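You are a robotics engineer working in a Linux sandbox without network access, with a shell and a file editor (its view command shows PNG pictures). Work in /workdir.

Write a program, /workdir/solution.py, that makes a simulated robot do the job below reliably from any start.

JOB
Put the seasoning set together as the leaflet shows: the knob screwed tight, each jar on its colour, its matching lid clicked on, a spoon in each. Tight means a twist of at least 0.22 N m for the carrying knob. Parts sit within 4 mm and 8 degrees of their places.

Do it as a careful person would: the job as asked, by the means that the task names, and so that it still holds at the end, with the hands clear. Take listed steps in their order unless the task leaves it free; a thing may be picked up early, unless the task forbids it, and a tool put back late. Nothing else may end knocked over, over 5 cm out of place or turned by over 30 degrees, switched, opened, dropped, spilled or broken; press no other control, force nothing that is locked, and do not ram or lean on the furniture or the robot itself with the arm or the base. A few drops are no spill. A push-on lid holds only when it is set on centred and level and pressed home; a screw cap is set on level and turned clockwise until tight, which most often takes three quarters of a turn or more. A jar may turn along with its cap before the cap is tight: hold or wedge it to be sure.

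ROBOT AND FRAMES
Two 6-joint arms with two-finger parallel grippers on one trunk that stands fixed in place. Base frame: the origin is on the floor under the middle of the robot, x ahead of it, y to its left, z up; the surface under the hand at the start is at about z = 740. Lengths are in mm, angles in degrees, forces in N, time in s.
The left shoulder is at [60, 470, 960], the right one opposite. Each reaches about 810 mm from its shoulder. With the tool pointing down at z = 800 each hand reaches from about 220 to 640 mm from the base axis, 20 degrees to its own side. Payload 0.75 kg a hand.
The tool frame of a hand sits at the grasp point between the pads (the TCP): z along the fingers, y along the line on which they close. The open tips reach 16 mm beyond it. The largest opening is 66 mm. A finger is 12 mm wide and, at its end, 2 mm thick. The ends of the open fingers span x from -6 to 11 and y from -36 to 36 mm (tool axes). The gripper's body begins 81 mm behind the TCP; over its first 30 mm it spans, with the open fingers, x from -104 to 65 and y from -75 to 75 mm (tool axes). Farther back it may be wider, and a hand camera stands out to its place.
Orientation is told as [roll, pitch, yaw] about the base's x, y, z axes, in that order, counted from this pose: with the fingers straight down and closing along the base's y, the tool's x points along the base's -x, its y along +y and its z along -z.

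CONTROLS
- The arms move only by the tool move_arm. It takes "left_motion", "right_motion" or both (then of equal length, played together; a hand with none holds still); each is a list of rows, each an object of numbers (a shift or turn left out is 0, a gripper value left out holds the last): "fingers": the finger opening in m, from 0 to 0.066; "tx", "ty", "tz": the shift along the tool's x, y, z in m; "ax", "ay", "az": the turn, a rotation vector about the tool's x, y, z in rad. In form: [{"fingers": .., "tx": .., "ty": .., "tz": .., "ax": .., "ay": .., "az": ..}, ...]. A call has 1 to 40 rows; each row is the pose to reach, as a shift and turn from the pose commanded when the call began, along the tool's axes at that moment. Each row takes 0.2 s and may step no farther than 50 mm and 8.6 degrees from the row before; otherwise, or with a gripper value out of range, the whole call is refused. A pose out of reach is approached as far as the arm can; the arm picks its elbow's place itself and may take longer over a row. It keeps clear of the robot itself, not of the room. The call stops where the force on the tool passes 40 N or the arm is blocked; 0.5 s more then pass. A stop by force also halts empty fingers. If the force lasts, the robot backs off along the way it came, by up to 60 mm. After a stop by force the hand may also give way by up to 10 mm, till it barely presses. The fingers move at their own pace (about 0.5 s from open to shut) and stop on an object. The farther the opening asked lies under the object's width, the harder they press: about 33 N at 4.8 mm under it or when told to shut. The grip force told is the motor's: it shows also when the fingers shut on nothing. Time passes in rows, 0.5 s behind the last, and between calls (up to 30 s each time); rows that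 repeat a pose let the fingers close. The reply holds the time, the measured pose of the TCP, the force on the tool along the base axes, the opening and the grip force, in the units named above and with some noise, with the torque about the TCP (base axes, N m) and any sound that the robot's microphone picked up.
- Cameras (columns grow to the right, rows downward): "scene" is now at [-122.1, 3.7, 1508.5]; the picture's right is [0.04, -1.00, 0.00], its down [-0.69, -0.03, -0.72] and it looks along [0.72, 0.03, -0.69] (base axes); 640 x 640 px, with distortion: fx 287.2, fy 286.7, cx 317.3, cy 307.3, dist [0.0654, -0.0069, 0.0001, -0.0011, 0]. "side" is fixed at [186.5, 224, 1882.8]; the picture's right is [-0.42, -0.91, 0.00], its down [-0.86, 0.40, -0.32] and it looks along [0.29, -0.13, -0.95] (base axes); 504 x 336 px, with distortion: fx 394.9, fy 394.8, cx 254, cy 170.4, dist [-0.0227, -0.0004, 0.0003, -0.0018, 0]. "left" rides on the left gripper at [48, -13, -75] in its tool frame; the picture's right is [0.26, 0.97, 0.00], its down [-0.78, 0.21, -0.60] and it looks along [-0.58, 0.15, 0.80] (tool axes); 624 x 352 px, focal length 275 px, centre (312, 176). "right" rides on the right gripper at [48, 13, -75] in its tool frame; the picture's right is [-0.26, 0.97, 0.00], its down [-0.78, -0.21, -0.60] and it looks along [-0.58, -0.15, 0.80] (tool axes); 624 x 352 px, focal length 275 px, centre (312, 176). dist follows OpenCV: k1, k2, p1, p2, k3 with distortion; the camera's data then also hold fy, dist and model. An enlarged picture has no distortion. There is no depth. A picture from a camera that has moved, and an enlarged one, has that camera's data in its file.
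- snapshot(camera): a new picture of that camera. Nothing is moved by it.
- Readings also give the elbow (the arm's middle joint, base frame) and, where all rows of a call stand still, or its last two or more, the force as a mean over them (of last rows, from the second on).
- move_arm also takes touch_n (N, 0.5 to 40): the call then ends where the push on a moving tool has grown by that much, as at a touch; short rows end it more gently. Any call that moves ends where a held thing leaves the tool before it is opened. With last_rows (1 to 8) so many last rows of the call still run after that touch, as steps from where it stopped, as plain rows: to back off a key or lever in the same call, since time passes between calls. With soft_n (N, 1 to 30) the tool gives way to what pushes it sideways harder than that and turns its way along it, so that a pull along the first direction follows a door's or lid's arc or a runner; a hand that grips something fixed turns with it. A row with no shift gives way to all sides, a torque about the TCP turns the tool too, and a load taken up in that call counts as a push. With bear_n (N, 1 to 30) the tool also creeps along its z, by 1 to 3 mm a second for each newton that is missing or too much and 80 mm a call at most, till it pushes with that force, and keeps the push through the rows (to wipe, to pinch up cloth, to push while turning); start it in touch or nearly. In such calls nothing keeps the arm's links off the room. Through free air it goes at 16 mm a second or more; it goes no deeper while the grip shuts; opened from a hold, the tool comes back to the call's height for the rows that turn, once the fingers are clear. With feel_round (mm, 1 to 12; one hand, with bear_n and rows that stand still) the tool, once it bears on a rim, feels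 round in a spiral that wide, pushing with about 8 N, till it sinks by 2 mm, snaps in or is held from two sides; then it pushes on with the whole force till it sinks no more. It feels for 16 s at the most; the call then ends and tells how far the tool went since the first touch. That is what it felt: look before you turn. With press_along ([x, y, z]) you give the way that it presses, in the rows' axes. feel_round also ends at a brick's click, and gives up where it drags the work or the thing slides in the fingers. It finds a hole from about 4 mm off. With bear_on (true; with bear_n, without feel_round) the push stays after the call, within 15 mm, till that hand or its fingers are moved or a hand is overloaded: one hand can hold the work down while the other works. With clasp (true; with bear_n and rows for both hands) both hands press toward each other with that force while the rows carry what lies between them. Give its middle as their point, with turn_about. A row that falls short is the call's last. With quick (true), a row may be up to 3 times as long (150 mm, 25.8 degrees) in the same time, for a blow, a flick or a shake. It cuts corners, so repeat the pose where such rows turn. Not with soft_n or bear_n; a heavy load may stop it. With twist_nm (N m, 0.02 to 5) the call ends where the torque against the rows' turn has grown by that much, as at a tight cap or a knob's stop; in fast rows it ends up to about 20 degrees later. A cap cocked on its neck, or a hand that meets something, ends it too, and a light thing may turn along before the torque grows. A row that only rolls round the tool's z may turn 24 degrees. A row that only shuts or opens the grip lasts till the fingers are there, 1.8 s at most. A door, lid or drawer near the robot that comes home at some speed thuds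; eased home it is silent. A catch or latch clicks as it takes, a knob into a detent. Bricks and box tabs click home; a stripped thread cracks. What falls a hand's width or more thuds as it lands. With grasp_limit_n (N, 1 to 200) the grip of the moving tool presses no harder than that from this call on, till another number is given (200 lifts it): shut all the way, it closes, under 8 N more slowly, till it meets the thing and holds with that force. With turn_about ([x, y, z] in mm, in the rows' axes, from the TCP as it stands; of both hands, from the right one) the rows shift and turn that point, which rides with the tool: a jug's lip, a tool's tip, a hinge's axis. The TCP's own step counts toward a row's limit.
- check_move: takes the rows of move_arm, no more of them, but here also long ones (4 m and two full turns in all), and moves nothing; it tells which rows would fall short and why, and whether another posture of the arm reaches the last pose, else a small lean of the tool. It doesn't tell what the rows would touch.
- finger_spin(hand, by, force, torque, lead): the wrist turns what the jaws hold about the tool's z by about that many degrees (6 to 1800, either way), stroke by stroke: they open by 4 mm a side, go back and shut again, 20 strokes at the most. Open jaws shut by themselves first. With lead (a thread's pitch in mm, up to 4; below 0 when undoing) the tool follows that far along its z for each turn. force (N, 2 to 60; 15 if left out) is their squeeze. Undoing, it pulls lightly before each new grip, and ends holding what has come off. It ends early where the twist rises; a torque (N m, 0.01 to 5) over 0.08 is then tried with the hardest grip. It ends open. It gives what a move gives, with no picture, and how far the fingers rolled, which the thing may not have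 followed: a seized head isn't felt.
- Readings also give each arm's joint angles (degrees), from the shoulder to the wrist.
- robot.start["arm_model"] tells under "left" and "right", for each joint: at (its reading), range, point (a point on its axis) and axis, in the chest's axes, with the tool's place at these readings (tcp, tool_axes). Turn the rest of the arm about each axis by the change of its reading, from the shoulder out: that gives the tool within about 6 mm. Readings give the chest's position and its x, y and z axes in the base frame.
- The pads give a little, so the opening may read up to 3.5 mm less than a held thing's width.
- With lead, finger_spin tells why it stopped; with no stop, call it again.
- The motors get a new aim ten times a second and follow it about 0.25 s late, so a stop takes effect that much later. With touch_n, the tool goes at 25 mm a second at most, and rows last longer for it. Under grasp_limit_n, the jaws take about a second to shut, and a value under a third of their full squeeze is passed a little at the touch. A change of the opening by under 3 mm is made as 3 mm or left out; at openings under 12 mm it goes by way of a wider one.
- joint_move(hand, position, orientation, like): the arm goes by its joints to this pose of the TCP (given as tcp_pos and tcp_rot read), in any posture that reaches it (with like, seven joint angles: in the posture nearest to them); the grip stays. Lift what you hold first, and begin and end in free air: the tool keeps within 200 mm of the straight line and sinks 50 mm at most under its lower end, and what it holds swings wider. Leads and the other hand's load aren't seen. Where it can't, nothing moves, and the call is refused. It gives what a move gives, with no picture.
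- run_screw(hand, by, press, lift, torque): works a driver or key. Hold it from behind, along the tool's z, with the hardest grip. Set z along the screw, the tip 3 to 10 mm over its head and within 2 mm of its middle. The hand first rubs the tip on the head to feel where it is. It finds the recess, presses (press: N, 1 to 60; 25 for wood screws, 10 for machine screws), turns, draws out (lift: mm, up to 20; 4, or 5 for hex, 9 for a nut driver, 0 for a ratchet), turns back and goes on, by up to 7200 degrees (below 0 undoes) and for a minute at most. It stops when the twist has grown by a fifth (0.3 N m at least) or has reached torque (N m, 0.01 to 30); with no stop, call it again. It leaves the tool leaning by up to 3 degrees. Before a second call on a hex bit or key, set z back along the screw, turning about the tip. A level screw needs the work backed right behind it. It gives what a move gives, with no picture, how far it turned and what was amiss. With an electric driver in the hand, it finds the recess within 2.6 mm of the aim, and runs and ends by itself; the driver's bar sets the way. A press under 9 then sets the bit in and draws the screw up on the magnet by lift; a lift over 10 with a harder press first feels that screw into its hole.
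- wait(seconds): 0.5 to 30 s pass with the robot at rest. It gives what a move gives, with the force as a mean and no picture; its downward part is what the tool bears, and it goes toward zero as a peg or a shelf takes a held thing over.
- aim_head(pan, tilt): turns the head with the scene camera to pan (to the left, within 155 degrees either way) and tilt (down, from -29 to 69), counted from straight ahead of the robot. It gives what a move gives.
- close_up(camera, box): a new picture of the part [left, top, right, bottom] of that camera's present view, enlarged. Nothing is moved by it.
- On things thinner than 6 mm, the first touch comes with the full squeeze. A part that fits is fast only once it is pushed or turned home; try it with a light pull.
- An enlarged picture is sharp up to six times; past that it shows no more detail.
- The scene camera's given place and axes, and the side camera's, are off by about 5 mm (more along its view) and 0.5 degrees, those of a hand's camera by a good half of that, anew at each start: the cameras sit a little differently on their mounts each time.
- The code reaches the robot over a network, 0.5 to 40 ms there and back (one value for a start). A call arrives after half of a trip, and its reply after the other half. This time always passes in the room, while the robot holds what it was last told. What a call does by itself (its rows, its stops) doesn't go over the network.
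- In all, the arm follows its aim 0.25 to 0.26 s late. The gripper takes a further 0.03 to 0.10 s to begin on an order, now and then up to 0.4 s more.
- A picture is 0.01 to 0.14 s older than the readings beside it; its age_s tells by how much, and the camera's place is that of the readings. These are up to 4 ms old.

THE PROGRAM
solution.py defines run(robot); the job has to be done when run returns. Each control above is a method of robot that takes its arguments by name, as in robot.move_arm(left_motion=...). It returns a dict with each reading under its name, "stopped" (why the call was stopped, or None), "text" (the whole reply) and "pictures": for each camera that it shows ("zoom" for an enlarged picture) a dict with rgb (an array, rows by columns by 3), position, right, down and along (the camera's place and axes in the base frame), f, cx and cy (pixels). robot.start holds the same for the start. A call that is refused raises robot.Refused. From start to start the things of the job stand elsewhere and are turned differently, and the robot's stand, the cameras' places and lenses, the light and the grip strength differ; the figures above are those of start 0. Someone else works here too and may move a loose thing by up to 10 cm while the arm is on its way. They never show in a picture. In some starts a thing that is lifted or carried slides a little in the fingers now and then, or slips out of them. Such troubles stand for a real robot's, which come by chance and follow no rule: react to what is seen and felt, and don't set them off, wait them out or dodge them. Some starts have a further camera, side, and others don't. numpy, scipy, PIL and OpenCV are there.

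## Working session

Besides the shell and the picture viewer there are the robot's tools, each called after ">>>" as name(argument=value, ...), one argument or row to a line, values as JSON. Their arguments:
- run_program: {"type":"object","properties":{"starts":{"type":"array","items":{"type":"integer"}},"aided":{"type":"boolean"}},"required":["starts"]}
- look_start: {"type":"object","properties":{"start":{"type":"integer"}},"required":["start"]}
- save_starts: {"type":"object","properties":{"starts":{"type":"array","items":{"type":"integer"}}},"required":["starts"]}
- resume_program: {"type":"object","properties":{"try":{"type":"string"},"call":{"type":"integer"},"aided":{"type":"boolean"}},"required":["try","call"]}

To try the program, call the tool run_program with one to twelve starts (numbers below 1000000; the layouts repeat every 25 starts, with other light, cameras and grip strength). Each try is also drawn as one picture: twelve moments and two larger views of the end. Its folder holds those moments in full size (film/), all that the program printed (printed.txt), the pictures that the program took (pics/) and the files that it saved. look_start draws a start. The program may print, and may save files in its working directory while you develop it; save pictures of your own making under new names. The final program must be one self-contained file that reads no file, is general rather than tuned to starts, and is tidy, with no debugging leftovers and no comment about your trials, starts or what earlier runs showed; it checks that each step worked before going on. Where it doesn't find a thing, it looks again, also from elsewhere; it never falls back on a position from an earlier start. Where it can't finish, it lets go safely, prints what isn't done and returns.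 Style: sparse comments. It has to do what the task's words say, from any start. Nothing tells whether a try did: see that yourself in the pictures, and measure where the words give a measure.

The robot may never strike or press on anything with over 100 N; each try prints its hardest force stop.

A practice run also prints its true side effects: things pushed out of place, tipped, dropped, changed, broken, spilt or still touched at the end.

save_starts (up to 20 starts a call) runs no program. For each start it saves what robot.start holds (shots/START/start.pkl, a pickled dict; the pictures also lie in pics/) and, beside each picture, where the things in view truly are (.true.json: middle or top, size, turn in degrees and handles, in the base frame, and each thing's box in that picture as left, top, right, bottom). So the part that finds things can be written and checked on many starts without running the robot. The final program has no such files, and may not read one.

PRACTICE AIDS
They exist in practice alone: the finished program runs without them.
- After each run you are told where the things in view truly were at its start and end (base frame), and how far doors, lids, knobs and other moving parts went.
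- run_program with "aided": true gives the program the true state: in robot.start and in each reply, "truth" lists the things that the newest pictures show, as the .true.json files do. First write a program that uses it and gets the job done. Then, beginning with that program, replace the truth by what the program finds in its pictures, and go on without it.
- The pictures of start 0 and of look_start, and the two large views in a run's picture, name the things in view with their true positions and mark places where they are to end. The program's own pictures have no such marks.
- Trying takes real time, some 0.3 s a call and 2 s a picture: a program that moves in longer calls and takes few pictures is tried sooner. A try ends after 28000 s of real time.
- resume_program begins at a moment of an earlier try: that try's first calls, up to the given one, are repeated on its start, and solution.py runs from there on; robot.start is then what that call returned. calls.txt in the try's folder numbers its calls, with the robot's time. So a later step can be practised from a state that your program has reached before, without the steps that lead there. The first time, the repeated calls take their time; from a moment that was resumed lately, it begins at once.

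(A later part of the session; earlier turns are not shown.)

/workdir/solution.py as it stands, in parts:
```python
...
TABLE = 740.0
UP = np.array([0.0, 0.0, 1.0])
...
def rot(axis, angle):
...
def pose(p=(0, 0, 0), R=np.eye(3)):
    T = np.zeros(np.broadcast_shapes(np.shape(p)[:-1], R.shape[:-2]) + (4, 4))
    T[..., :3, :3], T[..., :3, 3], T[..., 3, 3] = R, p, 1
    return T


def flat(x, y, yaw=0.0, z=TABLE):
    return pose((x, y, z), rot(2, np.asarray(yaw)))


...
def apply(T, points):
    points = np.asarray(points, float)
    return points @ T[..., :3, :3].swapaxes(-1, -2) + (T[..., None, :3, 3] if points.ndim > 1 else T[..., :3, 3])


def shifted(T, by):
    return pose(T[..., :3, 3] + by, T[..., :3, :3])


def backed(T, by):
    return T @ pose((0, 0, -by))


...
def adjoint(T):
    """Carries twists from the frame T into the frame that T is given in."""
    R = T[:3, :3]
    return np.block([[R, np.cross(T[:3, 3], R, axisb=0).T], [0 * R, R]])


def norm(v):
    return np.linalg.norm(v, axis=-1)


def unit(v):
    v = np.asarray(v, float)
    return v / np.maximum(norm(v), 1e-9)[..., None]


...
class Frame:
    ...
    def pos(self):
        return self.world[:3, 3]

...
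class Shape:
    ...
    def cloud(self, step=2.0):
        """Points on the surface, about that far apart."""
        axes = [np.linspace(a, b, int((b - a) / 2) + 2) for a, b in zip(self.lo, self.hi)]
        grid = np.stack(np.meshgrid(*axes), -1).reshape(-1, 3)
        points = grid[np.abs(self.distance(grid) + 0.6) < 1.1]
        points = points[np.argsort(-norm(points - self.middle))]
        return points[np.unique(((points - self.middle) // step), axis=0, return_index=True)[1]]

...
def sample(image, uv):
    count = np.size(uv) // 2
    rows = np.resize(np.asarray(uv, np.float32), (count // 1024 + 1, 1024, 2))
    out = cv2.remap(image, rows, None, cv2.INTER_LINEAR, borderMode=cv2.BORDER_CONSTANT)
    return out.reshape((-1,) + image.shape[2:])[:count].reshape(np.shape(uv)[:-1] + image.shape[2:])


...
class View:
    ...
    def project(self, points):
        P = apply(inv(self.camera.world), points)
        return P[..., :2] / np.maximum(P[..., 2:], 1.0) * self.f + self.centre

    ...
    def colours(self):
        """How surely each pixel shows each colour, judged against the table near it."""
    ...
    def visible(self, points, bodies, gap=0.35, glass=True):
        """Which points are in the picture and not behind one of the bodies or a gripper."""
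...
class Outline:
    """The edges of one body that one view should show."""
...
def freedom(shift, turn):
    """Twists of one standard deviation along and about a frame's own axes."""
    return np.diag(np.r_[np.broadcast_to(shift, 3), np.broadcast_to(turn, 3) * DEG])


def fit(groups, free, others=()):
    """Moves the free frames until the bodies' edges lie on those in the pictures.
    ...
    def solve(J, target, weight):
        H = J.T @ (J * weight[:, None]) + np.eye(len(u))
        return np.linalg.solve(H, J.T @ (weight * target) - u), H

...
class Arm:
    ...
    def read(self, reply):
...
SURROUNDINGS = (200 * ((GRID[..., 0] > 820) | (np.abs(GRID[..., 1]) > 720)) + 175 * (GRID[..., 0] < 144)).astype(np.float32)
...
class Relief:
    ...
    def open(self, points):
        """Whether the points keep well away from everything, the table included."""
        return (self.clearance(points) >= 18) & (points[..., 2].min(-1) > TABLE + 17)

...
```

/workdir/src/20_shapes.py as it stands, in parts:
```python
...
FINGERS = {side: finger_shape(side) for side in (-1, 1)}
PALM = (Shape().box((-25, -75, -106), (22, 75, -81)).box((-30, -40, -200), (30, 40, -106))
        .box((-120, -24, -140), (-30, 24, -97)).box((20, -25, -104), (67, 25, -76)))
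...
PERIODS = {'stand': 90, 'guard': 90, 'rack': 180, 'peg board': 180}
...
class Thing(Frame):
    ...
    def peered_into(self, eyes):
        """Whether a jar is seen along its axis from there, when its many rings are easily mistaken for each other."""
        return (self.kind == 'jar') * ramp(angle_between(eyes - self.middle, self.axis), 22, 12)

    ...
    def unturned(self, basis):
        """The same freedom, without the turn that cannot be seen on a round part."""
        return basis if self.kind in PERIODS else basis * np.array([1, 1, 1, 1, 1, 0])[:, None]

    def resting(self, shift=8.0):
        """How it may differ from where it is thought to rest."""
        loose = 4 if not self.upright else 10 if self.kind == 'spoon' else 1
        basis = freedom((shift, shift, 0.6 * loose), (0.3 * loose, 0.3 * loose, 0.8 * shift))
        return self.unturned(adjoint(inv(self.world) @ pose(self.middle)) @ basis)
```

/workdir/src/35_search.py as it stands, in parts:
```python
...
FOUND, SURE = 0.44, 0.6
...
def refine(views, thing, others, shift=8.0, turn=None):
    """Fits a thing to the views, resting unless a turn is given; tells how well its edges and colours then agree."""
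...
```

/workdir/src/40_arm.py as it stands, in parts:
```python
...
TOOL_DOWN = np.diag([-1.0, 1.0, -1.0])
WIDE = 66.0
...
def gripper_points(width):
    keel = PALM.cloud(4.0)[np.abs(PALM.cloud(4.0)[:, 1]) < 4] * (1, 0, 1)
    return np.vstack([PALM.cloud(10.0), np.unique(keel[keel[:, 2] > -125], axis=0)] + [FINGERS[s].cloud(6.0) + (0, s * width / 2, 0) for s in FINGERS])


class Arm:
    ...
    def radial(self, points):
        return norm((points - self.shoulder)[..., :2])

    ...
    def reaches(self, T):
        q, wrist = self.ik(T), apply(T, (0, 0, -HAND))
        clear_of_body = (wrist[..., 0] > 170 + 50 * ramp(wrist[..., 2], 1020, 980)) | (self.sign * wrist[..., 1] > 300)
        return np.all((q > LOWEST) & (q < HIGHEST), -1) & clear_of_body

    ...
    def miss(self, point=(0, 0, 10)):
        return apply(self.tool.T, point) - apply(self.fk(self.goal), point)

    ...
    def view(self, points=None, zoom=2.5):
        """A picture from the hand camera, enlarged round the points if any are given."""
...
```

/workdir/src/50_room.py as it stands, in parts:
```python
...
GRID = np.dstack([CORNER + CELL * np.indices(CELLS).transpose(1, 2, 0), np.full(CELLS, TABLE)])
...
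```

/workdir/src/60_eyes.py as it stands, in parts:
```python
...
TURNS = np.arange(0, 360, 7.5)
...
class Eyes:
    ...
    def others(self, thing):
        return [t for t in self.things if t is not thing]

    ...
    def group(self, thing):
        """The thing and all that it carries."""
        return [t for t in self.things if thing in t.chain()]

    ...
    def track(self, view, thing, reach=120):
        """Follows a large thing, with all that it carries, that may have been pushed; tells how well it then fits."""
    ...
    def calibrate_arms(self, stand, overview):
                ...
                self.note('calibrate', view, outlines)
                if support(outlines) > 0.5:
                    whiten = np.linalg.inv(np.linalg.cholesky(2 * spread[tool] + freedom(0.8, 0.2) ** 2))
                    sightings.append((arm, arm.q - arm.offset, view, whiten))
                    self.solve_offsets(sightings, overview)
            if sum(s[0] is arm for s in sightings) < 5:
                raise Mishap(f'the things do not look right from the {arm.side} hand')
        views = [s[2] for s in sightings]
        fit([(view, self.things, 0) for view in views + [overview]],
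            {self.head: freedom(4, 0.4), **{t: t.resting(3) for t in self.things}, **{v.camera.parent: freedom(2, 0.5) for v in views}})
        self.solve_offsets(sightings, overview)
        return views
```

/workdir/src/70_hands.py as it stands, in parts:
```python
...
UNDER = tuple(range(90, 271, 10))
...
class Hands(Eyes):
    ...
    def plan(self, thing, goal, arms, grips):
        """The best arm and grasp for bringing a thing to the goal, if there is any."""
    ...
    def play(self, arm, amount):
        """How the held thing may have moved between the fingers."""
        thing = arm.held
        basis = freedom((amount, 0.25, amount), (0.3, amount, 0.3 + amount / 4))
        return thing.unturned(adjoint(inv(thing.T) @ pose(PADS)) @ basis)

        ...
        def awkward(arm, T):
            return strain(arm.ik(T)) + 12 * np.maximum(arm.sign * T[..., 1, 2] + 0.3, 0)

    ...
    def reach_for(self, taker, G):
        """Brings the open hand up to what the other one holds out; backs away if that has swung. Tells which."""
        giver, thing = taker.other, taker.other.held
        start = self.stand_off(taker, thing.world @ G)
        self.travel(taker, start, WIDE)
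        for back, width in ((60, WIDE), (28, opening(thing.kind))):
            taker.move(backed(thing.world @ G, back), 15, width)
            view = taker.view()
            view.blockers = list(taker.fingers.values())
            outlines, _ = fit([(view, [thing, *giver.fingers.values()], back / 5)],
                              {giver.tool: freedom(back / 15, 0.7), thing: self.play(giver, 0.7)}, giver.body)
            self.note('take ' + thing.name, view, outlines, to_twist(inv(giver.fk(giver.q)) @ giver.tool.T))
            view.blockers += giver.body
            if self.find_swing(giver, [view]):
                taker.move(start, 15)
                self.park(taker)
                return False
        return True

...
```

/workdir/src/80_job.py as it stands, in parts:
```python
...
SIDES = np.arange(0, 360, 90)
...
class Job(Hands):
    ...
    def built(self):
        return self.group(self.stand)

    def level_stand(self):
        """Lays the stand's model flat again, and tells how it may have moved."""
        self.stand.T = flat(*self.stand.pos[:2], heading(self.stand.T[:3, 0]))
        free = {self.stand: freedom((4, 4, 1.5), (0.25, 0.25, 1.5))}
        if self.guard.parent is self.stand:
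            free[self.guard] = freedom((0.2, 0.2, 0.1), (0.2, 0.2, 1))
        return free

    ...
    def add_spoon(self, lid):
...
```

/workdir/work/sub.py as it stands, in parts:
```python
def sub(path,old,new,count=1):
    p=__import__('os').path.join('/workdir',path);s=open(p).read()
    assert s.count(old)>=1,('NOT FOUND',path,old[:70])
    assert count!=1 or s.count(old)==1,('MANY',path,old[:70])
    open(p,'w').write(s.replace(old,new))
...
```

```bash
cd /workdir && sed -n 1880,2250p solution.py
```

```text
            free[self.guard] = freedom((0.2, 0.2, 0.1), (0.2, 0.2, 1))
        return free

    def measure(self, arm, place, watched):
        """Measures the held thing and its place together, by one camera or both."""
        thing, other = arm.held, arm.other
        views, free = [arm.view()], {**self.level_stand(), thing: self.play(arm, 1.0)}
        if place.parent is not self.stand:
            free[place.parent] = freedom((0.6, 0.6, 0.2), (0.3, 0.3, 0))
        if watched:
            views.append(other.view(np.vstack([corners(self.stand), corners(thing)])))
            free[other.tool] = freedom(3, 0.5)
        groups = [(view, bodies, 8) for view in views for bodies in (self.built(), [thing])]
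        outlines, _ = fit(groups, free, self.things)
        if self.find_swing(arm, views):
            outlines, _ = fit(groups, {**free, thing: self.play(arm, 1.0)}, self.things)
        if min(support([o for o in outlines if (o.body is thing) == held]) for held in (True, False)) < 0.35:
            raise Mishap(f'the {thing.name} or the stand does not look as it should')

    def lower(self, arm, place, height, pace, aside=(0, 0, 0)):
        """Brings the held thing to that height over its place."""
        arm.move(shifted(backed(place.world, -height), aside) @ inv(arm.held.T), pace)

    def sink(self, arm, place, *stages):
        """Lowers the held thing to each height at its pace, as long as it goes down freely."""
        for height, pace in stages:
            self.lower(arm, place, height, pace)
            if arm.miss(arm.held.T[:3, 3])[2] > 7:
                raise Mishap(f'the {arm.held.name} is held up on its way in')

    def work_in(self, arm, place, height, play):
        """Moves a thing that rests on a rim about, till it is within that play of its height; tells whether it is."""
        thing = arm.held
        aim = backed(place.world, -height) @ inv(thing.T)
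        if thing.kind == 'knob':
            paths = [aim @ thing.T @ flat(0, 0, 20 * np.sin(np.pi * eased(9)), 0) @ inv(thing.T)]
        else:
            paths = [shifted(aim, rot(2, np.arange(k, k + 180, 22.5)) @ (1.2 + k / 240, 0, 0))
                     for k in range(0, 900, 180) if thing.kind != 'spoon']
        for k, path in enumerate(paths):
            if arm.miss(thing.T[:3, 3])[2] < play and (k or thing.kind != 'knob'):
                break
            arm.follow(arm.ik(path))
        return arm.miss(thing.T[:3, 3])[2] < play

    def enter(self, arm, place):
        """Lowers the held thing into the opening of its place; tries again where it catches."""
        thing, entry = arm.held, LEVELS[arm.held.kind][1]
        depth, play = {'jar': (13, 5), 'lid': (9, 6)}.get(thing.kind, (9, 5))
        watched = self.watch(arm.other, apply(place.world, (entry - 20) * UP))
        for aside in ((0, 0), (0, 0), (-2, 0), (2, 0), (0, 2), (0, -2)):
            aside = rot(2, arm.q[0]) @ (*aside, 0)
            self.measure(arm, place, watched)
            for height in (16, 10, 5):
                self.lower(arm, place, entry + height, 3, aside)
                arm.trim(thing.T[:3, 3], 0.8 if height > 10 else 0.6)
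                if height == 10:
                    self.measure(arm, place, watched)
            self.lower(arm, place, entry - depth, 1.2, aside)
            if self.work_in(arm, Frame(shifted(place.world, aside)), entry - depth, play):
                return
            arm.lift(28 + depth, 12)
        raise Mishap(f'the {thing.name} does not go in')

    def bring(self, thing, carrier, arms, tilts=STEEP, drops=(0,)):
        """Fetches a part and starts it into its place; returns the arm, the place and how far it may drop there."""
        level, entry = LEVELS[thing.kind]
        spot = rot(2, self.skew() / 2)[:2, :2] @ self.seats[thing.colour] if thing.kind == 'jar' else (0, 0)
        turn, drop = np.array(list(itertools.product(SIDES if thing is self.guard else TURNS, drops)), float).T
        places = flat(*spot, turn, level)
        poses = carrier.world @ places
        goal = Goal(shifted(poses, np.outer(drop, UP)), drop / 12, shifted(poses, (entry + 28) * UP))
        arm = self.fetch(thing, goal, arms, tilts)
        thing.place = Frame(places[0], carrier)
        i = self.carry(arm, goal)
        place = Frame(places[i], carrier)
        self.enter(arm, place)
        return arm, place, drop[i]

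    def inspect(self, view, thing, shift=2.0, turn=2.0):
        """Measures a part on the stand; tells how well each body then agrees with the picture."""
        free = {**self.level_stand(), thing: thing.unturned(freedom(shift, (2, 2, turn)))}
        outlines, _ = fit([(view, self.built(), 6), (view, [thing], 2 * shift)], free, self.things)
        return {body: support([o for o in outlines if o.body is body]) for body in self.built()}

    def confirm(self, arm, thing, place):
        """Checks that the part sits in its place, from several sides if in doubt. If not, it counts as loose again."""
        for look in range(3):
            thing.T = place
            if look:
                self.look_at(arm, thing)
            seen = self.inspect(arm.view(), thing)[thing] > 0.42
            if seen and norm((thing.T - place)[:3, 3]) < 6.5 and angle_between(thing.T[:3, 2], UP) < 7:
                thing.T = pose(place[:3, 3], rot(2, heading(thing.T[:3, 0])))
                return
        if seen:
            thing.attach(None)
        else:
            self.lose(thing)
        raise Mishap(f'the {thing.name} is not in its place')

    def leave(self, arm, place):
        thing = arm.held
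        self.release(arm, place.parent)
        thing.T = place.T
        arm.lift(55)
        self.confirm(arm, thing, place.T)

    def thread(self, thing):
        """Slides a spacer or the guard down the post."""
        arms, tilts = (self.arms, TILTS) if thing is self.guard else ([self.right], STEEP + (36,))
        arm, place, drop = self.bring(thing, self.stand, arms, tilts, (0, 12, 24, 36, 48))
        self.lower(arm, place, drop + 10, 20)
        arm.trim(thing.T[:3, 3])
        self.lower(arm, place, drop - 1, 4)
        self.leave(arm, place)

    def skew(self):
        return wrap(heading(self.guard.T[:3, 0]), 90)

    def measure_skew(self, arm):
        """Measures how the guard and the stand under it are turned, trying other turns where they look wrong."""
        view, stand, guard = arm.view(), self.stand, self.guard
        for part in (guard, stand):
            last, skew, results = stand.T, heading(guard.T[:3, 0]), []
            for turn in sorted(range(-42, 43, 7), key=abs):
                stand.T = last @ flat(0, 0, -turn * (part is stand), 0)
                guard.T = flat(0, 0, skew + turn, LEVELS['guard'][0])
                results.append((self.inspect(view, guard, 0.5, 3)[part], stand.T, guard.T))
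                if results[-1][0] > 0.68:
                    break
            score, stand.T, guard.T = max(results, key=lambda r: r[0])
            guard.T = flat(0, 0, heading(guard.T[:3, 0]), LEVELS['guard'][0])
            if score < 0.42:
                raise Mishap(f'the {part.name} does not look as it should')

    def square_guard(self):
        """Nudges the guard near a corner with shut fingers until its holes are over the seats."""
        arm, guard = self.right, self.guard
        for _ in range(4):
            if abs(self.skew()) < 1.2:
                return
            self.park(arm.other)
            way = np.sign(self.skew())
            beside, touch = (flat(0, 0, SIDES, 0) @ pose((x, -68 * way, 13), rot(2, 90 * way) @ TOOL_DOWN) for x in (96, 89))
            side = np.argmin(self.varied(self.rate(arm, guard.world @ beside, 0, self.relief([guard, self.stand]))))
            self.travel(arm, shifted(guard.world @ beside[side], 35 * UP), 0)
            self.measure_skew(arm)
            pivot, turn = guard.world, 0
            for T in (beside[side], touch[side]):
                arm.trim()
                arm.move(pivot @ T, 8)
            for _ in range(5):
                skew = self.skew()
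                if skew * way < 0.6:
                    break
                arm.follow(arm.ik(pivot @ flat(0, 0, turn - skew * eased(abs(skew) / 1.2), 0) @ touch[side]))
                turn, guard.T = turn - skew, guard.T @ flat(0, 0, -skew, 0)
                self.measure_skew(arm)
            arm.move(pivot @ flat(0, 0, turn, 0) @ beside[side], 8)
            arm.lift(50)
            self.measure_skew(arm)
        raise Mishap('the guard does not stay over the seats')

    def regrip_knob(self, knob, start=-160):
        """Turns the open hand back and shuts it centred on the knob; tells how far the knob has yet to go."""
        arm = self.right

        def grasp():
            return np.r_[arm.ik(pose(apply(knob.world, (0, 0, 32)), TOOL_DOWN))[:5], start]

        if not arm.synced or norm(arm.tool.pos - knob.middle) > 30:
            self.travel(arm, shifted(arm.fk(grasp()), 40 * UP), opening('knob', 0.8))
            arm.move(arm.fk(grasp()), 10)
        arm.roll(start, 22)
        view = arm.view()
        if self.track(view, self.stand, 20) < 0.45:
            raise Mishap('the stand does not look as it should')
        outlines, _ = fit([(view, self.built(), 0)], {**self.level_stand(), knob: freedom((0.2, 0.2, 1.5), (0.3, 0.3, 0))}, self.things)
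        for _ in range(2):
            arm.follow([grasp()])
            arm.trim()
        arm.follow([grasp()])
        arm.grip(0)
        arm.hold = 'knob'
        if not self.holds(arm):
            raise Mishap('the fingers missed the knob')
        return knob.T[2, 3] - LEVELS['knob'][0]

    def let_go_of_knob(self):
        arm = self.right
        arm.load = 0
        arm.rest()
        arm.grip(opening('knob', 0.8))

    def tighten(self):
        """Turns the snug knob on in small steps; tells the greatest twist that it took."""
        arm, twists = self.right, [0]
        while max(twists) < TIGHT and len(twists) < 16:
            arm.roll(arm.goal[5] + 4, 3)
            twists.append(arm.twist)
        return max(twists)

    def screw(self, knob):
        """Screws the knob down stroke by stroke, bearing on the stand so that it does not turn along."""
        arm, snug, tries = self.right, False, 0
        if knob.parent is not self.stand:
            self.square_guard()
            self.bring(knob, self.stand, [arm], (0,))
            self.release(arm, self.stand)
            knob.T = flat(0, 0, 0, knob.T[2, 3])
        for _ in range(20):
            left = self.regrip_knob(knob)
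            if abs(self.skew()) > (3 if snug else 2) and left < 2.6:
                self.let_go_of_knob()
                if left < 0.7:
                    self.regrip_knob(knob, 0)
                    arm.press(10)
                    arm.roll(-150, 9)
                    self.let_go_of_knob()
                self.square_guard()
                snug = False
                continue
            arm.press(PRESSES[tries % len(PRESSES)])
            if snug:
                twist = self.tighten()
                snug, self.tight = twist > 0.2, twist > max(TIGHT - 0.05 * tries, 0.28)
                tries += snug
            else:
                snug = arm.roll(160, 9 if left < 2 else 14, twist_nm=0.15)
            self.let_go_of_knob()
            if self.tight:
                arm.lift(40)
                self.track(arm.view(), self.stand, 20)
                return self.confirm(arm, knob, flat(0, 0, 0, LEVELS['knob'][0]))
        raise Mishap('the knob does not get tight')

    def seat(self, jar):
        arm, place, _ = self.bring(jar, self.stand, [self.right])
        self.sink(arm, place, (9, 4), (-2, 2))
        self.leave(arm, place)

    def cap(self, lid):
        """Sets the lid on its jar and presses harder and harder until it is heard to snap."""
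        arm = self.right
        arm.clicked = False
        _, place, _ = self.bring(lid, self.parts[lid.colour + ' jar'], [arm])
        for force in (6, 11, 16, 20):
            stopped = arm.press(force)
            if arm.clicked:
                return self.leave(arm, place)
            if stopped:
                break
        arm.load = 0
        arm.rest()
        raise Mishap(f'the {lid.name} does not snap on')

    def add_spoon(self, lid):
        loose = self.locate(*[s for s in self.spoons if self.stand not in s.chain()])
        spoon = min(loose, key=lambda s: self.left.radial(s.pos))
        arm, place, _ = self.bring(spoon, lid, [self.right], TILTS)
        self.sink(arm, place, (35, 5), (24, 5), (12, 5))
        arm.trim(apply(spoon.T, 50 * UP))
        self.sink(arm, place, (0, 3))
        self.leave(arm, place)

    def review(self):
        """Looks the finished set over once more."""
        self.park(self.left)
        for spoon in [t for t in self.built() if t.kind == 'spoon']:
            self.look_at(self.right, spoon)
            self.confirm(self.right, spoon, spoon.T)

    def steps(self):
        """What is left to do, in the leaflet's order."""
        built, lids = self.built(), [self.parts[colour + ' lid'] for colour in COLOURS]
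        stack = [self.parts[name] for name in ('short spacer', 'guard', 'long spacer')]
        jars = [self.parts[colour + ' jar'] for colour in COLOURS]
        return ([('finding the stand', self.look_round)] * (not self.seats)
                + [('finding the parts', self.gather)] * (not self.gathered)
                + [('moving the stand', self.bring_stand)] * (not self.stationed)
                + [(t.name, lambda t=t: self.thread(t)) for t in stack if t not in built]
                + [('knob', lambda: self.screw(self.parts['knob']))] * (not self.tight)
                + [(t.name, lambda t=t: self.seat(t)) for t in jars if t not in built]
                + [(t.name, lambda t=t: self.cap(t)) for t in lids if t not in built]
                + [(f'spoon in the {t.colour} jar', lambda t=t: self.add_spoon(t)) for t in lids if len(self.group(t)) < 2])

    def check_landing(self, thing):
        """Sees whether a part that left the fingers near its place has dropped into it."""
        arm, place, scores = self.right, thing.place, []
        rests = backed(place.T, -{'knob': 7.5, 'lid': 2}.get(thing.kind, 0))
        self.park(arm.other)
        self.missing.remove(thing)
        self.things.append(thing)
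        thing.T, thing.parent = rests, place.parent
        with contextlib.suppress(Mishap):
            for _ in range(2):
                self.look_at(arm, thing)
                if thing is self.guard:
                    self.measure_skew(arm)
                view, (colour, shape) = arm.view(), next(iter(thing.looks.items()))
                score = self.inspect(view, thing)[thing]
                score += shown([view], colour, apply(thing.world, shape.core_and_halo()[0]), self.others(thing)) / 2
                scores.append(score * (norm((thing.T - rests)[:3, 3]) < 6.5 and angle_between(thing.T[:3, 2], UP) < 7))
                thing.T = pose(rests[:3, 3], rot(2, heading(thing.T[:3, 0])))
        if sum(scores) < 1.4:
            return self.lose(thing)
        thing.doubtful = False
        if thing.kind == 'lid':
            thing.attach(place.parent if arm.clicked else None)

    def recover(self):
        """Frees the hands after a mishap and looks at how things stand."""
        for arm in self.arms:
            if arm.held and not self.holds(arm):
                self.lose(arm.held)
                arm.held = None
            arm.load = WEIGHTS.get(arm.hold, 0) if arm.held else 0
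            if arm.hold and not arm.held and 2 < arm.width < GRIPS[arm.hold][2] + 5:
                arm.grip(opening(arm.hold, 0.6))
        for arm in self.arms:
            if not arm.held and norm(arm.tool.pos - arm.other.tool.pos) < 130 and arm.tool.pos[2] > TABLE + 200:
                arm.move(self.stand_off(arm, arm.fk(arm.goal)), 20)
        for arm in self.arms:
            if arm.held:
                self.park(arm.other)
                self.put_aside(arm)
        for thing in list(self.missing):
            if thing.place and thing.lost_at is not None and norm((thing.lost_at - thing.place.pos)[:2]) < 100:
                self.check_landing(thing)
        if self.seats:
            self.survey()
        far = self.right.radial(self.stand.pos) > 540 or self.left.radial(self.stand.pos) > 720
        if self.seats and far and self.parts['long spacer'] not in self.built():
            self.stationed = False

    def assemble(self):
        """Works through the steps, trying each again after mishaps; tells whether all were done."""
        failures, upset = collections.Counter(), False
        while max(failures.values(), default=0) < 10:
            name, step = (self.steps() + [('the last check', self.review)])[0]
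            self.failures = failures[name]
            try:
                if upset:
                    self.recover()
                else:
                    step()
                    if step == self.review:
                        return True
                upset = False
            except Exception as mishap:
                print(f'Trouble with {name}: {mishap}.')
                failures[name] += 1
                upset = True
        return False

    def withdraw(self):
        """Puts down what is still held, and takes the hands away."""
        for _ in range(3):
            with contextlib.suppress(Mishap, self.robot.Refused):
                if any(arm.held for arm in self.arms):
                    self.recover()
                return self.park(*self.arms)


def run(robot):
    job = Job(robot)
    done = job.assemble()
    job.withdraw()
    print('The set is assembled.' if done else f'Not done: {", ".join(n for n, _ in job.steps()) or "the last check"}.')
```

```bash
cd /workdir && awk 'length > 120 {print FILENAME":"FNR": "length}' solution.py | wc -l; awk 'length > 120 {print FNR": "length": "$0}' solution.py; cat work/build.py; cat work/e12.py; grep -n "#!\|self.note(" src/*.py | cut -c1-170
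```

```text
24
286: 122: # Where each part is gripped: height on its axis, how far the fingertips reach past that, its width, the opening to spare.
664: 122:     views = [v for v in views if sample(v.colours['clear'], v.project(apply(thing.world, thing.shape.cloud(15.0)))).any()]
666: 124:     free[thing] = thing.unturned(adjoint(pose(thing.shape.middle)) @ freedom(shift, turn)) if turn else thing.resting(shift)
778: 151:     return np.vstack([PALM.cloud(10.0), np.unique(keel[keel[:, 2] > -125], axis=0)] + [FINGERS[s].cloud(6.0) + (0, s * width / 2, 0) for s in FINGERS])
953: 123:         change = np.linalg.solve(nudged @ nudged.T + 0.3 * np.eye(3), nudged @ -np.maximum(self.miss(point), (-9, -9, -3)))
1013: 124: SURROUNDINGS = (200 * ((GRID[..., 0] > 820) | (np.abs(GRID[..., 1]) > 720)) + 175 * (GRID[..., 0] < 144)).astype(np.float32)
1235: 136:                 outlines, _ = fit([(view, self.group(thing), shift)], {thing: freedom((shift, shift, 0.5), (0.2, 0.2, 3))}, self.things)
1249: 131:             elif thing.pos[2] < TABLE + 50 and view.visible(apply(last, thing.shape.cloud(6.0)), self.others(thing)).mean() > 0.75:
1284: 122:         """Brings the hand's camera to see the thing: from one of the near poses if they will do, else from a new side."""
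1364: 123:             marks = sorted((t for t in self.things if t.kind in ('lid', 'guard', 'rack')), key=lambda t: arm.radial(t.pos))
1389: 136:             {self.head: freedom(4, 0.4), **{t: t.resting(3) for t in self.things}, **{v.camera.parent: freedom(2, 0.5) for v in views}})
1407: 121:     """Tool poses in a part's frame, by tilt from its axis and by turn about it. The guard's hub holds in eight turns."""
1444: 125:         cost += 2 * ~arm.reaches(backed(T, 70)) + 5 * (grip == 'spoon' and not thing.upright) + 6 * (grip == 'cornered stem')
1628: 133:         offers = pose(np.array(list(itertools.product((340, 420), (-60, 0, 60), (1010, 1060))), float)[:, None], R).reshape(-1, 4, 4)
1636: 121:         cost = cost + awkward(giver, offers)[:, None] + awkward(taker, takes) + 4 * np.maximum(takes[..., 2, 2] + 0.3, 0)
1703: 123:             tools = pose(R=rot(2, TURNS[::4]) @ rot(1, 180 - np.array([0.0, 25, 45, -25, -45])[:, None])).reshape(-1, 4, 4)
1706: 126:             stances = shifted(tools @ thing.T, -apply(tools @ thing.T, thing.shape.middle) * (1, 1, 0) - np.outer(lowest, UP))
1718: 135:             if not thing.upright and thing.kind != 'spoon' and (p := self.plan(thing, None, self.arms, {thing.kind + ' foot': UNDER})):
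1726: 132:         near = [t for t in self.others(thing) if t.parent is None and t.kind not in PERIODS and norm(t.middle - thing.middle) < 130]
1834: 128:             reach = (max(self.right.radial(T[:3, 3]) - 495, 0) / 14) ** 2 + (max(self.left.radial(T[:3, 3]) - 660, 0) / 18) ** 2
1864: 122:         cost += 2 * np.abs(unit((point - cameras)[:, :2]) @ unit((point - arm.other.camera.pos)[:2])) - 3 * poses[:, 2, 2]
2024: 125:             beside, touch = (flat(0, 0, SIDES, 0) @ pose((x, -68 * way, 13), rot(2, 90 * way) @ TOOL_DOWN) for x in (96, 89))
2058: 136:         outlines, _ = fit([(view, self.built(), 0)], {**self.level_stand(), knob: freedom((0.2, 0.2, 1.5), (0.3, 0.3, 0))}, self.things)
2165: 124:                 + [(f'spoon in the {t.colour} jar', lambda t=t: self.add_spoon(t)) for t in lids if len(self.group(t)) < 2])
import sys,glob,re
s=''.join(open(f).read() for f in sorted(glob.glob('/workdir/src/*.py')))
if len(sys.argv)>1: s+='\n'+open('/workdir/work/harness.py').read()+'\n'+open(sys.argv[1]).read()
else: s=''.join(l for l in s.splitlines(True) if not l.rstrip().endswith('#!') and not l.lstrip().startswith('self.note('))
open('/workdir/solution.py','w').write(s.rstrip()+'\n');compile(s,'solution.py','exec')
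def experiment(robot):
    job=Job(Counted(robot));done=job.assemble();job.withdraw();print('done' if done else [n for n,_ in job.steps()],f'real {time.time()-T0:.0f}')
src/60_eyes.py:129:                self.note('found ' + thing.name, view, [Outline(view, thing, self.things)], thing.middle.round())
src/60_eyes.py:215:        for view in views:  #!
src/60_eyes.py:216:            self.note('examine ' + thing.name, view, [Outline(view, thing, self.things)], round(score, 2), thing.middle.round(), thing.axis.round(2))
src/60_eyes.py:288:                self.note('calibrate', view, outlines)
src/70_hands.py:112:        self.note('sight ' + thing.name, view, outlines, (thing.T - last)[:3, 3].round(1))
src/70_hands.py:151:        self.note('swing', None, None, np.round([r[0] for r in results], 2), to_twist(inv(last) @ thing.T)) if len(results) > 1 else 0  #!
src/70_hands.py:165:        self.note('hold ' + thing.name, view, [Outline(view, thing, self.things)], to_twist(inv(before) @ thing.T), np.round([r[0] for r in results], 
src/70_hands.py:177:            self.note('gripped', None, None, thing.name, arm.width, miss.round(1))
src/70_hands.py:250:        self.note('handover', None, None, thing.name, cost[i, k].round(1), offers[i][:3, 2:].T.round(2).tolist(), takes[i, k][:3, 2].round(2), G[k][:3
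src/70_hands.py:266:            self.note('take ' + thing.name, view, outlines, to_twist(inv(giver.fk(giver.q)) @ giver.tool.T))
src/70_hands.py:336:            self.note('relocate', None, None, thing.name, plan.arm.side, plan.grip, round(plan.cost, 1))
src/70_hands.py:359:            self.note('fetch', None, None, thing.name, plan and (plan.arm.side, round(float(plan.cost), 1), plan.grasp[:3, 2].round(2)))
src/70_hands.py:364:                self.note('for handover', None, None, plan.arm.side, plan.grip, round(float(plan.cost), 1), (thing.world @ plan.grasp)[:3, 2].round(2)
src/80_job.py:97:        self.note('station', None, None, self.station[:2, 3], [t.name for t in self.in_the_way(self.station)], (pulled - stand.world)[:2, 3])
src/80_job.py:115:        self.note('watch', None, None, seen[np.argmin(cost)].round(2), seen[np.argmin(cost - 6 * seen)].round(2), len(seen)) if len(poses) else 0  #!
src/80_job.py:140:        before = inv(place.world) @ thing.world  #!
src/80_job.py:145:        for v in views:  #!
src/80_job.py:146:            self.note('measure ' + thing.name, v, outlines, to_twist(inv(before) @ inv(place.world) @ thing.world))
src/80_job.py:158:            self.note('down', None, None, height, arm.miss(arm.held.T[:3, 3]).round(1))
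src/80_job.py:175:            self.note('work', None, None, arm.miss(thing.T[:3, 3]).round(1))
src/80_job.py:188:                self.note('stage', None, None, height, arm.miss(thing.T[:3, 3]).round(1))
src/80_job.py:193:            self.note('in', None, None, arm.miss(thing.T[:3, 3]).round(1))
src/80_job.py:216:        last = thing.T  #!
src/80_job.py:219:        self.note('inspect ' + thing.name, view, outlines, to_twist(inv(last) @ thing.T))
src/80_job.py:252:        self.note('down', None, None, drop, arm.miss(thing.T[:3, 3]).round(1))
src/80_job.py:317:        self.note('knob', view, outlines, knob.T[:3, 3].round(1), round(self.skew(), 1))
src/80_job.py:322:        self.note('centred', None, None, arm.miss().round(1))
src/80_job.py:341:        self.note('twists', None, None, np.round(twists, 2), arm.miss().round(1), arm.width)
src/80_job.py:371:            self.note('stroke', None, None, round(left, 1), round(arm.twist, 2), round(arm.q[5]), round(heading(self.stand.T[:3, 0]), 1), arm.miss().rou
src/80_job.py:391:            self.note('press', None, None, force, arm.miss(lid.T[:3, 3]).round(1), self.robot.last['right_ft_force'], arm.clicked)
src/80_job.py:448:        self.note('landing', None, None, thing.name, np.round(scores, 2))
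src/80_job.py:491:                    self.passed(name)  #!
src/80_job.py:496:                self.failed(mishap)  #!
```

```bash
cd /workdir && cp -r src /tmp/src_bak_0950 && cat > /tmp/ed50.py <<'EOF'
import sys
sys.path.insert(0,'/workdir/work')
from sub import *
S='/workdir/src/'
sub(S+'20_shapes.py',"# Where each part is gripped: height on its axis, how far the fingertips reach past that, its width, the opening to spare.",
"# Where each part is gripped: height on its axis, how far the fingertips reach past that, its width, opening to spare.")
sub(S+'35_search.py',"""    views = [v for v in views if sample(v.colours['clear'], v.project(apply(thing.world, thing.shape.cloud(15.0)))).any()]
""","""    points = apply(thing.world, thing.shape.cloud(15.0))
    views = [v for v in views if sample(v.colours['clear'], v.project(points)).any()]
""")
sub(S+'35_search.py',"""    free[thing] = thing.unturned(adjoint(pose(thing.shape.middle)) @ freedom(shift, turn)) if turn else thing.resting(shift)
""","""    free[thing] = (thing.unturned(adjoint(pose(thing.shape.middle)) @ freedom(shift, turn)) if turn
                   else thing.resting(shift))
""")
sub(S+'40_arm.py',"""    return np.vstack([PALM.cloud(10.0), np.unique(keel[keel[:, 2] > -125], axis=0)] + [FINGERS[s].cloud(6.0) + (0, s * width / 2, 0) for s in FINGERS])
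""","""    fingers = [shape.cloud(6.0) + (0, side * width / 2, 0) for side, shape in FINGERS.items()]
    return np.vstack([PALM.cloud(10.0), np.unique(keel[keel[:, 2] > -125], axis=0)] + fingers)
""")
sub(S+'40_arm.py',"""        change = np.linalg.solve(nudged @ nudged.T + 0.3 * np.eye(3), nudged @ -np.maximum(self.miss(point), (-9, -9, -3)))
""","""        miss = np.maximum(self.miss(point), (-9, -9, -3))
        change = np.linalg.solve(nudged @ nudged.T + 0.3 * np.eye(3), nudged @ -miss)
""")
sub(S+'50_room.py',"""SURROUNDINGS = (200 * ((GRID[..., 0] > 820) | (np.abs(GRID[..., 1]) > 720)) + 175 * (GRID[..., 0] < 144)).astype(np.float32)
""","""SURROUNDINGS = np.float32(200 * ((GRID[..., 0] > 820) | (np.abs(GRID[..., 1]) > 720)) + 175 * (GRID[..., 0] < 144))
""")
sub(S+'60_eyes.py',"""                outlines, _ = fit([(view, self.group(thing), shift)], {thing: freedom((shift, shift, 0.5), (0.2, 0.2, 3))}, self.things)
""","""                free = {thing: freedom((shift, shift, 0.5), (0.2, 0.2, 3))}
                outlines, _ = fit([(view, self.group(thing), shift)], free, self.things)
""")
sub(S+'60_eyes.py',"""            last = thing.T
            if thing.kind in ('stand', 'rack', 'peg board'):
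                self.track(view, thing)
            elif thing.pos[2] < TABLE + 50 and view.visible(apply(last, thing.shape.cloud(6.0)), self.others(thing)).mean() > 0.75:
                if refine([view], thing, self.others(thing)) < FOUND - 0.05:
""","""            last, others = thing.T, self.others(thing)
            if thing.kind in ('stand', 'rack', 'peg board'):
                self.track(view, thing)
            elif thing.pos[2] < TABLE + 50 and view.visible(apply(last, thing.shape.cloud(6.0)), others).mean() > 0.75:
                if refine([view], thing, others) < FOUND - 0.05:
""")
sub(S+'60_eyes.py','''"""Brings the hand's camera to see the thing: from one of the near poses if they will do, else from a new side."""''',
'''"""Brings the hand's camera to see the thing: from one of the near poses if they do, else from a new side."""''')
sub(S+'60_eyes.py',"""            marks = sorted((t for t in self.things if t.kind in ('lid', 'guard', 'rack')), key=lambda t: arm.radial(t.pos))
""","""            marks = [t for t in self.things if t.kind in ('lid', 'guard', 'rack')]
            marks.sort(key=lambda t: arm.radial(t.pos))
""")
sub(S+'60_eyes.py',"""        fit([(view, self.things, 0) for view in views + [overview]],
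            {self.head: freedom(4, 0.4), **{t: t.resting(3) for t in self.things}, **{v.camera.parent: freedom(2, 0.5) for v in views}})
""","""        free = {self.head: freedom(4, 0.4), **{thing: thing.resting(3) for thing in self.things},
                **{view.camera.parent: freedom(2, 0.5) for view in views}}
        fit([(view, self.things, 0) for view in views + [overview]], free)
""")
sub(S+'70_hands.py','''"""Tool poses in a part's frame, by tilt from its axis and by turn about it. The guard's hub holds in eight turns."""''',
'''"""Tool poses in a part's frame, by tilt from its axis and turn about it. The guard's hub holds in eight turns."""''')
sub(S+'70_hands.py',"""        cost += 2 * ~arm.reaches(backed(T, 70)) + 5 * (grip == 'spoon' and not thing.upright) + 6 * (grip == 'cornered stem')
        cost += 2.5 * thing.peered_into(apply(T, arm.mount[:3, 3]))
""","""        cost += 2 * ~arm.reaches(backed(T, 70)) + 2.5 * thing.peered_into(apply(T, arm.mount[:3, 3]))
        cost += 5 * (grip == 'spoon' and not thing.upright) + 6 * (grip == 'cornered stem')
""")
sub(S+'70_hands.py',"""        offers = pose(np.array(list(itertools.product((340, 420), (-60, 0, 60), (1010, 1060))), float)[:, None], R).reshape(-1, 4, 4)
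""","""        spots = np.array(list(itertools.product((340, 420), (-60, 0, 60), (1010, 1060))), float)
        offers = pose(spots[:, None], R).reshape(-1, 4, 4)
""")
sub(S+'70_hands.py',"""        cost = cost + awkward(giver, offers)[:, None] + awkward(taker, takes) + 4 * np.maximum(takes[..., 2, 2] + 0.3, 0)
""","""        cost = cost + awkward(giver, offers)[:, None] + awkward(taker, takes)
        cost += 4 * np.maximum(takes[..., 2, 2] + 0.3, 0)
""")
sub(S+'70_hands.py',"""            tools = pose(R=rot(2, TURNS[::4]) @ rot(1, 180 - np.array([0.0, 25, 45, -25, -45])[:, None])).reshape(-1, 4, 4)
            lowest = np.minimum(apply(tools @ thing.T, thing.shape.cloud(5.0))[..., 2].min(1) - 2,
                                apply(tools, gripper_points(WIDE))[..., 2].min(1) - 12)
            stances = shifted(tools @ thing.T, -apply(tools @ thing.T, thing.shape.middle) * (1, 1, 0) - np.outer(lowest, UP))
""","""            tilts = np.array([0.0, 25, 45, -25, -45])[:, None]
            tools = pose(R=rot(2, TURNS[::4]) @ rot(1, 180 - tilts)).reshape(-1, 4, 4)
            hanging = tools @ thing.T
            lowest = np.minimum(apply(hanging, thing.shape.cloud(5.0))[..., 2].min(1) - 2,
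                                apply(tools, gripper_points(WIDE))[..., 2].min(1) - 12)
            stances = shifted(hanging, -apply(hanging, thing.shape.middle) * (1, 1, 0) - np.outer(lowest, UP))
""")
sub(S+'70_hands.py',"""            if not thing.upright and thing.kind != 'spoon' and (p := self.plan(thing, None, self.arms, {thing.kind + ' foot': UNDER})):
""","""            fallen = not thing.upright and thing.kind != 'spoon'
            if fallen and (p := self.plan(thing, None, self.arms, {thing.kind + ' foot': UNDER})):
""")
sub(S+'70_hands.py',"""        near = [t for t in self.others(thing) if t.parent is None and t.kind not in PERIODS and norm(t.middle - thing.middle) < 130]
""","""        near = [t for t in self.others(thing)
                if t.parent is None and t.kind not in PERIODS and norm(t.middle - thing.middle) < 130]
""")
sub(S+'70_hands.py',"""            outlines, _ = fit([(view, [thing, *giver.fingers.values()], back / 5)],
                              {giver.tool: freedom(back / 15, 0.7), thing: self.play(giver, 0.7)}, giver.body)
""","""            fit([(view, [thing, *giver.fingers.values()], back / 5)],
                {giver.tool: freedom(back / 15, 0.7), thing: self.play(giver, 0.7)}, giver.body)
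            outlines = [Outline(view, b, giver.body) for b in (thing, *giver.fingers.values())]  #!
""")
sub(S+'80_job.py',"""            reach = (max(self.right.radial(T[:3, 3]) - 495, 0) / 14) ** 2 + (max(self.left.radial(T[:3, 3]) - 660, 0) / 18) ** 2
""","""            right, left = self.right.radial(T[:3, 3]), self.left.radial(T[:3, 3])
            reach = (max(right - 495, 0) / 14) ** 2 + (max(left - 660, 0) / 18) ** 2
""")
sub(S+'80_job.py',"""        cost += 2 * np.abs(unit((point - cameras)[:, :2]) @ unit((point - arm.other.camera.pos)[:2])) - 3 * poses[:, 2, 2]
""","""        parallel = np.abs(unit((point - cameras)[:, :2]) @ unit((point - arm.other.camera.pos)[:2]))
        cost += 2 * parallel - 3 * poses[:, 2, 2]
""")
sub(S+'80_job.py',"""            beside, touch = (flat(0, 0, SIDES, 0) @ pose((x, -68 * way, 13), rot(2, 90 * way) @ TOOL_DOWN) for x in (96, 89))
""","""            R = rot(2, 90 * way) @ TOOL_DOWN
            beside, touch = (flat(0, 0, SIDES, 0) @ pose((x, -68 * way, 13), R) for x in (96, 89))
""")
sub(S+'80_job.py',"""        outlines, _ = fit([(view, self.built(), 0)], {**self.level_stand(), knob: freedom((0.2, 0.2, 1.5), (0.3, 0.3, 0))}, self.things)
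""","""        free = {**self.level_stand(), knob: freedom((0.2, 0.2, 1.5), (0.3, 0.3, 0))}
        fit([(view, self.built(), 0)], free, self.things)
        outlines = [Outline(view, b, self.things) for b in self.built()]  #!
""")
sub(S+'80_job.py',"""                + [(f'spoon in the {t.colour} jar', lambda t=t: self.add_spoon(t)) for t in lids if len(self.group(t)) < 2])
""","""                + [(f'spoon in the {t.colour} jar', lambda t=t: self.add_spoon(t)) for t in lids
                   if len(self.group(t)) < 2])
""")
EOF
python3 /tmp/ed50.py; for f in src/*.py; do tail -c 3 $f | xxd | cut -c1-30; done; printf '\n\n' >> src/70_hands.py; python3 work/build.py; awk 'length > 120 {print FNR": "length": "$0}' solution.py; grep -n -B3 "^# ------" solution.py | cut -c1-100; sed -n 1,80p work/harness.py
```

```text
15-DEG = np.pi / 180
16-
17-
18:# ---------------------------------------------------------------- geometry (mm, degrees)
--
211-        return np.vstack(points), np.vstack(tangents)
212-
213-
214:# ---------------------------------------------------------------- the gripper and the parts
--
344-        return self.unturned(adjoint(inv(self.world) @ pose(self.middle)) @ basis)
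345-
346-
347:# ---------------------------------------------------------------- pictures and model fitting
--
623-    return outlines, {f: free[f] @ spread[spans[f], spans[f]] @ free[f].T for f in frames}
624-
625-
626:# ---------------------------------------------------------------- finding things
--
753-    return score
754-
755-
756:# ---------------------------------------------------------------- the arms
--
1008-        return np.minimum(tree.query(points, distance_upper_bound=40)[0].min(-1), 40)
1009-
1010-
1011:# ---------------------------------------------------------------- room to move in
--
1098-        return np.r_[-5, MARGINS][kept]
1099-
1100-
1101:# ---------------------------------------------------------------- getting about and keeping tr
--
1398-        return views
1399-
1400-
1401:# ---------------------------------------------------------------- picking and placing
--
1767-        raise Mishap(f'there is no good way to take the {thing.name}')
1768-
1769-
1770:# ---------------------------------------------------------------- the job
# ---- development harness
import sys, os, pickle, time, traceback, json
np.set_printoptions(precision=2, suppress=True, linewidth=200)
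class Counted:
    def __init__(s, robot, n=0): s._r=robot; s.n=n; s.last=robot.start; s.truth=robot.start.get('truth'); s.secs=0
    def __getattr__(s, k):
        v=getattr(s._r,k)
        if k in('start','Refused') or not callable(v): return v
        def f(**a):
            s.n+=1; t=time.time()
            try: r=v(**a)
            finally: s.secs+=time.time()-t
            if 'left_tcp_pos' in r: s.last=r
            if k=='snapshot' and s.n<3: log(k,list(r))
            if r.get('truth') is not None: s.truth=r['truth']
            if r.get('stopped'):
                log(f'[{s.n}] STOP',r['stopped'])
                if 'torque grew' not in r['stopped']: print(f'[{s.n}] STOP',r['stopped'][:90])
            if r.get('heard'):
                log(f'[{s.n}] SOUND',r['heard'])
                if r['heard']!='snap': print(f'[{s.n}] SOUND',r['heard'])
            return r
        return f
MOVES=[]
_send=Arm.send
def send_(self,aims,width=None,**o):
    stop=_send(self,aims,width,**o);r=self.robot.last
    if stop and not r['stopped']: print('SHORT',self.robot.n,self.side,self.q.round(),(self.aim_for(self.q)-aims[-1])[:3,3].round(),r['text'][:r['text'].find('t: ')][:200]);log('SHORT',self.robot.n)
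    if norm((self.aim_for(self.q)-aims[-1])[:3,3])>25 and not r['stopped']: print('FAR',self.robot.n,self.side,(self.aim_for(self.q)-aims[-1])[:3,3].round(),self.q.round(),r['text'][:r['text'].find('t: ')][:200])
    MOVES.append(dict(n=self.robot.n,side=self.side,goal=self.goal.copy(),q=self.q.copy(),way=self.way.copy(),bias=self.bias.copy(),rows=len(aims),F=r[self.side+'_ft_force'],M=r[self.side+'_ft_torque'],w=self.width,held=self.held and self.held.kind,t=r['t'],miss=self.tool.T[:3,3]-self.fk(self.goal)[:3,3]))
    return stop
Arm.send=send_
QUIET=set()
def note_(self,tag,view,outlines,*extra):
    n=self.robot.n;sup=[]
    if view is not None:
        im=np.ascontiguousarray(view.rgb[...,::-1])
        for o in outlines:
            if o.view is not view: continue
            o.place(); sup.append(round(o.support(),2))
            for p in o.uv[::2]:
                q=p*16
                if np.abs(q).max()<1e6: cv2.circle(im,(int(q[0]),int(q[1])),12,(0,255,0),-1,cv2.LINE_AA,4)
        cv2.putText(im,f'{n} {tag}',(5,im.shape[0]-8),0,.7,(0,0,255),2)
        note_.k=getattr(note_,'k',0)+1
        if im.shape[1]<1000: cv2.imwrite(f'n{n:04d}_{note_.k%10}.jpg',im)
    tr=[t for t in self.robot.truth or [] if 'base' in t['name']]
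    if tr:
        now=np.r_[tr[0]['centre'][:2],tr[0]['yaw']]
        if np.abs(now-getattr(note_,'stand',0)).max()>1.5: note_.stand=now;log('   true stand',now,'est',self.stand.pos[:2].round(1))
    log(f'[{n}]',tag,*sup,*[np.round(e/[1,1,1,DEG,DEG,DEG],1) if isinstance(e,np.ndarray) and e.shape==(6,) else e for e in extra])
def log(*a):
    with open('log.txt','a') as f: print(*a,file=f)
Eyes.note=note_
def _named():
    d={('g',k):v for k,v in globals().items() if isinstance(v,(type,Shape)) or k=='TRUNK'}
    d.update({('s',k):v for k,v in SHAPES.items()});d.update({('f',k):v for k,v in FINGERS.items()});return d
def checkpoint(job,tag):
    ids={id(v):k for k,v in _named().items()};ids[id(job.robot)]=('r',0)
    class P(pickle.Pickler):
        def persistent_id(s,o): return ids.get(id(o))
    with open(f'cp_{tag}.pkl','wb') as f: P(f).dump((job.robot.n,job))
    save_map(job,tag)
    log(f'== {tag} call {job.robot.n} t={job.robot.last["t"]} real={time.time()-T0:.0f} incalls={job.robot.secs:.0f}')
def save_map(job,tag):
    h=job.heights();cl=np.maximum(job.clutter,SURROUNDINGS)
    im=np.dstack([job.surface*110+60*job.reserved,np.clip((h-cl)*1.2+70*(h>cl),0,255),np.clip(cl*.8+50*(cl>0),0,255)]).astype(np.uint8)
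    cv2.imwrite(f'map_{tag}.png',im[::-1,::-1])
def restore(robot,path):
    r=Counted(robot);names=_named();names[('r',0)]=r
    class U(pickle.Unpickler):
        def persistent_load(s,k): return names[tuple(k)]
    r.n,job=U(open(path,'rb')).load()
    for t in job.spoons+list(job.parts.values()): t.__dict__.pop("looks",0);t.__dict__.setdefault("lost_at",None);t.not_at=[x for x in t.__dict__.get("not_at",[]) if len(x)==2];t.__dict__.setdefault('not_at',[]);t.__dict__.setdefault('doubtful',False);t.__dict__.setdefault('place',None)
    job.wanted=();job.__dict__.setdefault('failures',0);job.__dict__.setdefault('random',np.random.default_rng(0))
    job.guard=job.parts['guard']
    for a in job.arms:
        a.clicked=False
        if robot.start: a.read(robot.start)
    return jobbash: xxd: command not found
bash: xxd: command not found
bash: xxd: command not found
bash: xxd: command not found
bash: xxd: command not found
bash: xxd: command not found
bash: xxd: command not found
bash: xxd: command not found
bash: xxd: command not found
```

```bash
cd /workdir && cat > work/lint.py <<'EOF'
import ast,collections,builtins
src=open('/workdir/solution.py').read();tree=ast.parse(src)
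loads=collections.Counter();attrs=collections.Counter();stores=collections.Counter()
for n in ast.walk(tree):
    if isinstance(n,ast.Name) and isinstance(n.ctx,ast.Load): loads[n.id]+=1
    if isinstance(n,ast.Attribute):
        (attrs if isinstance(n.ctx,ast.Load) else stores)[n.attr]+=1
glob=set(dir(builtins))
for n in tree.body:
    names=[]
    if isinstance(n,(ast.FunctionDef,ast.ClassDef)): names=[n.name]
    if isinstance(n,ast.Assign): names=[x.id for t in n.targets for x in ast.walk(t) if isinstance(x,ast.Name)]
    if isinstance(n,(ast.Import,ast.ImportFrom)): names=[a.asname or a.name for a in n.names]
    glob|=set(names)
    for k in names:
        if not loads[k] and k!='run': print('unused global',k)
meths=set()
for c in tree.body:
    if isinstance(c,ast.ClassDef):
        for f in c.body:
            if isinstance(f,ast.FunctionDef):
                meths.add(f.name)
                if not attrs[f.name] and not f.name.startswith('__'): print('unused method',c.name,f.name)
for k in stores:
    if not attrs[k]: print('attr never read',k)
for n in ast.walk(tree):
    if isinstance(n,ast.Attribute) and isinstance(n.value,ast.Name) and n.value.id=='self' and n.attr not in stores and n.attr not in meths: print('self attr undefined',n.attr,n.lineno)
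tops=[f for n in tree.body for f in ([n] if isinstance(n,ast.FunctionDef) else n.body if isinstance(n,ast.ClassDef) else []) if isinstance(f,ast.FunctionDef)]
for f in tops:
    st={x.id for x in ast.walk(f) if isinstance(x,ast.Name) and isinstance(x.ctx,ast.Store)}|{a.arg for x in ast.walk(f) if isinstance(x,ast.arguments) for a in x.args+[y for y in (x.vararg,x.kwarg) if y]}|{x.name for x in ast.walk(f) if isinstance(x,(ast.FunctionDef,ast.ExceptHandler)) and x is not f and x.name}
    ld={x.id for x in ast.walk(f) if isinstance(x,ast.Name) and isinstance(x.ctx,ast.Load)}
    if st-ld-{'_','self'}: print('unused local',f.name,st-ld-{'_','self'})
    if ld-st-glob: print('undefined',f.name,ld-st-glob)
EOF
python3 work/lint.py; python3 - <<'EOF'
import importlib.util,time
t=time.time()
sp=importlib.util.spec_from_file_location('s','/workdir/solution.py');m=importlib.util.module_from_spec(sp);sp.loader.exec_module(m);print(time.time()-t, m.SURROUNDINGS.dtype,m.SURROUNDINGS.shape)
EOF
ls start0 start0/pics
```

```text
unused global align
0.36586999893188477 float32 (440, 800)
start0:
pics

start0/pics:
000_left.json
000_left.png
000_right.json
000_right.png
000_scene.json
000_scene.png
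000_side.json
000_side.png
```

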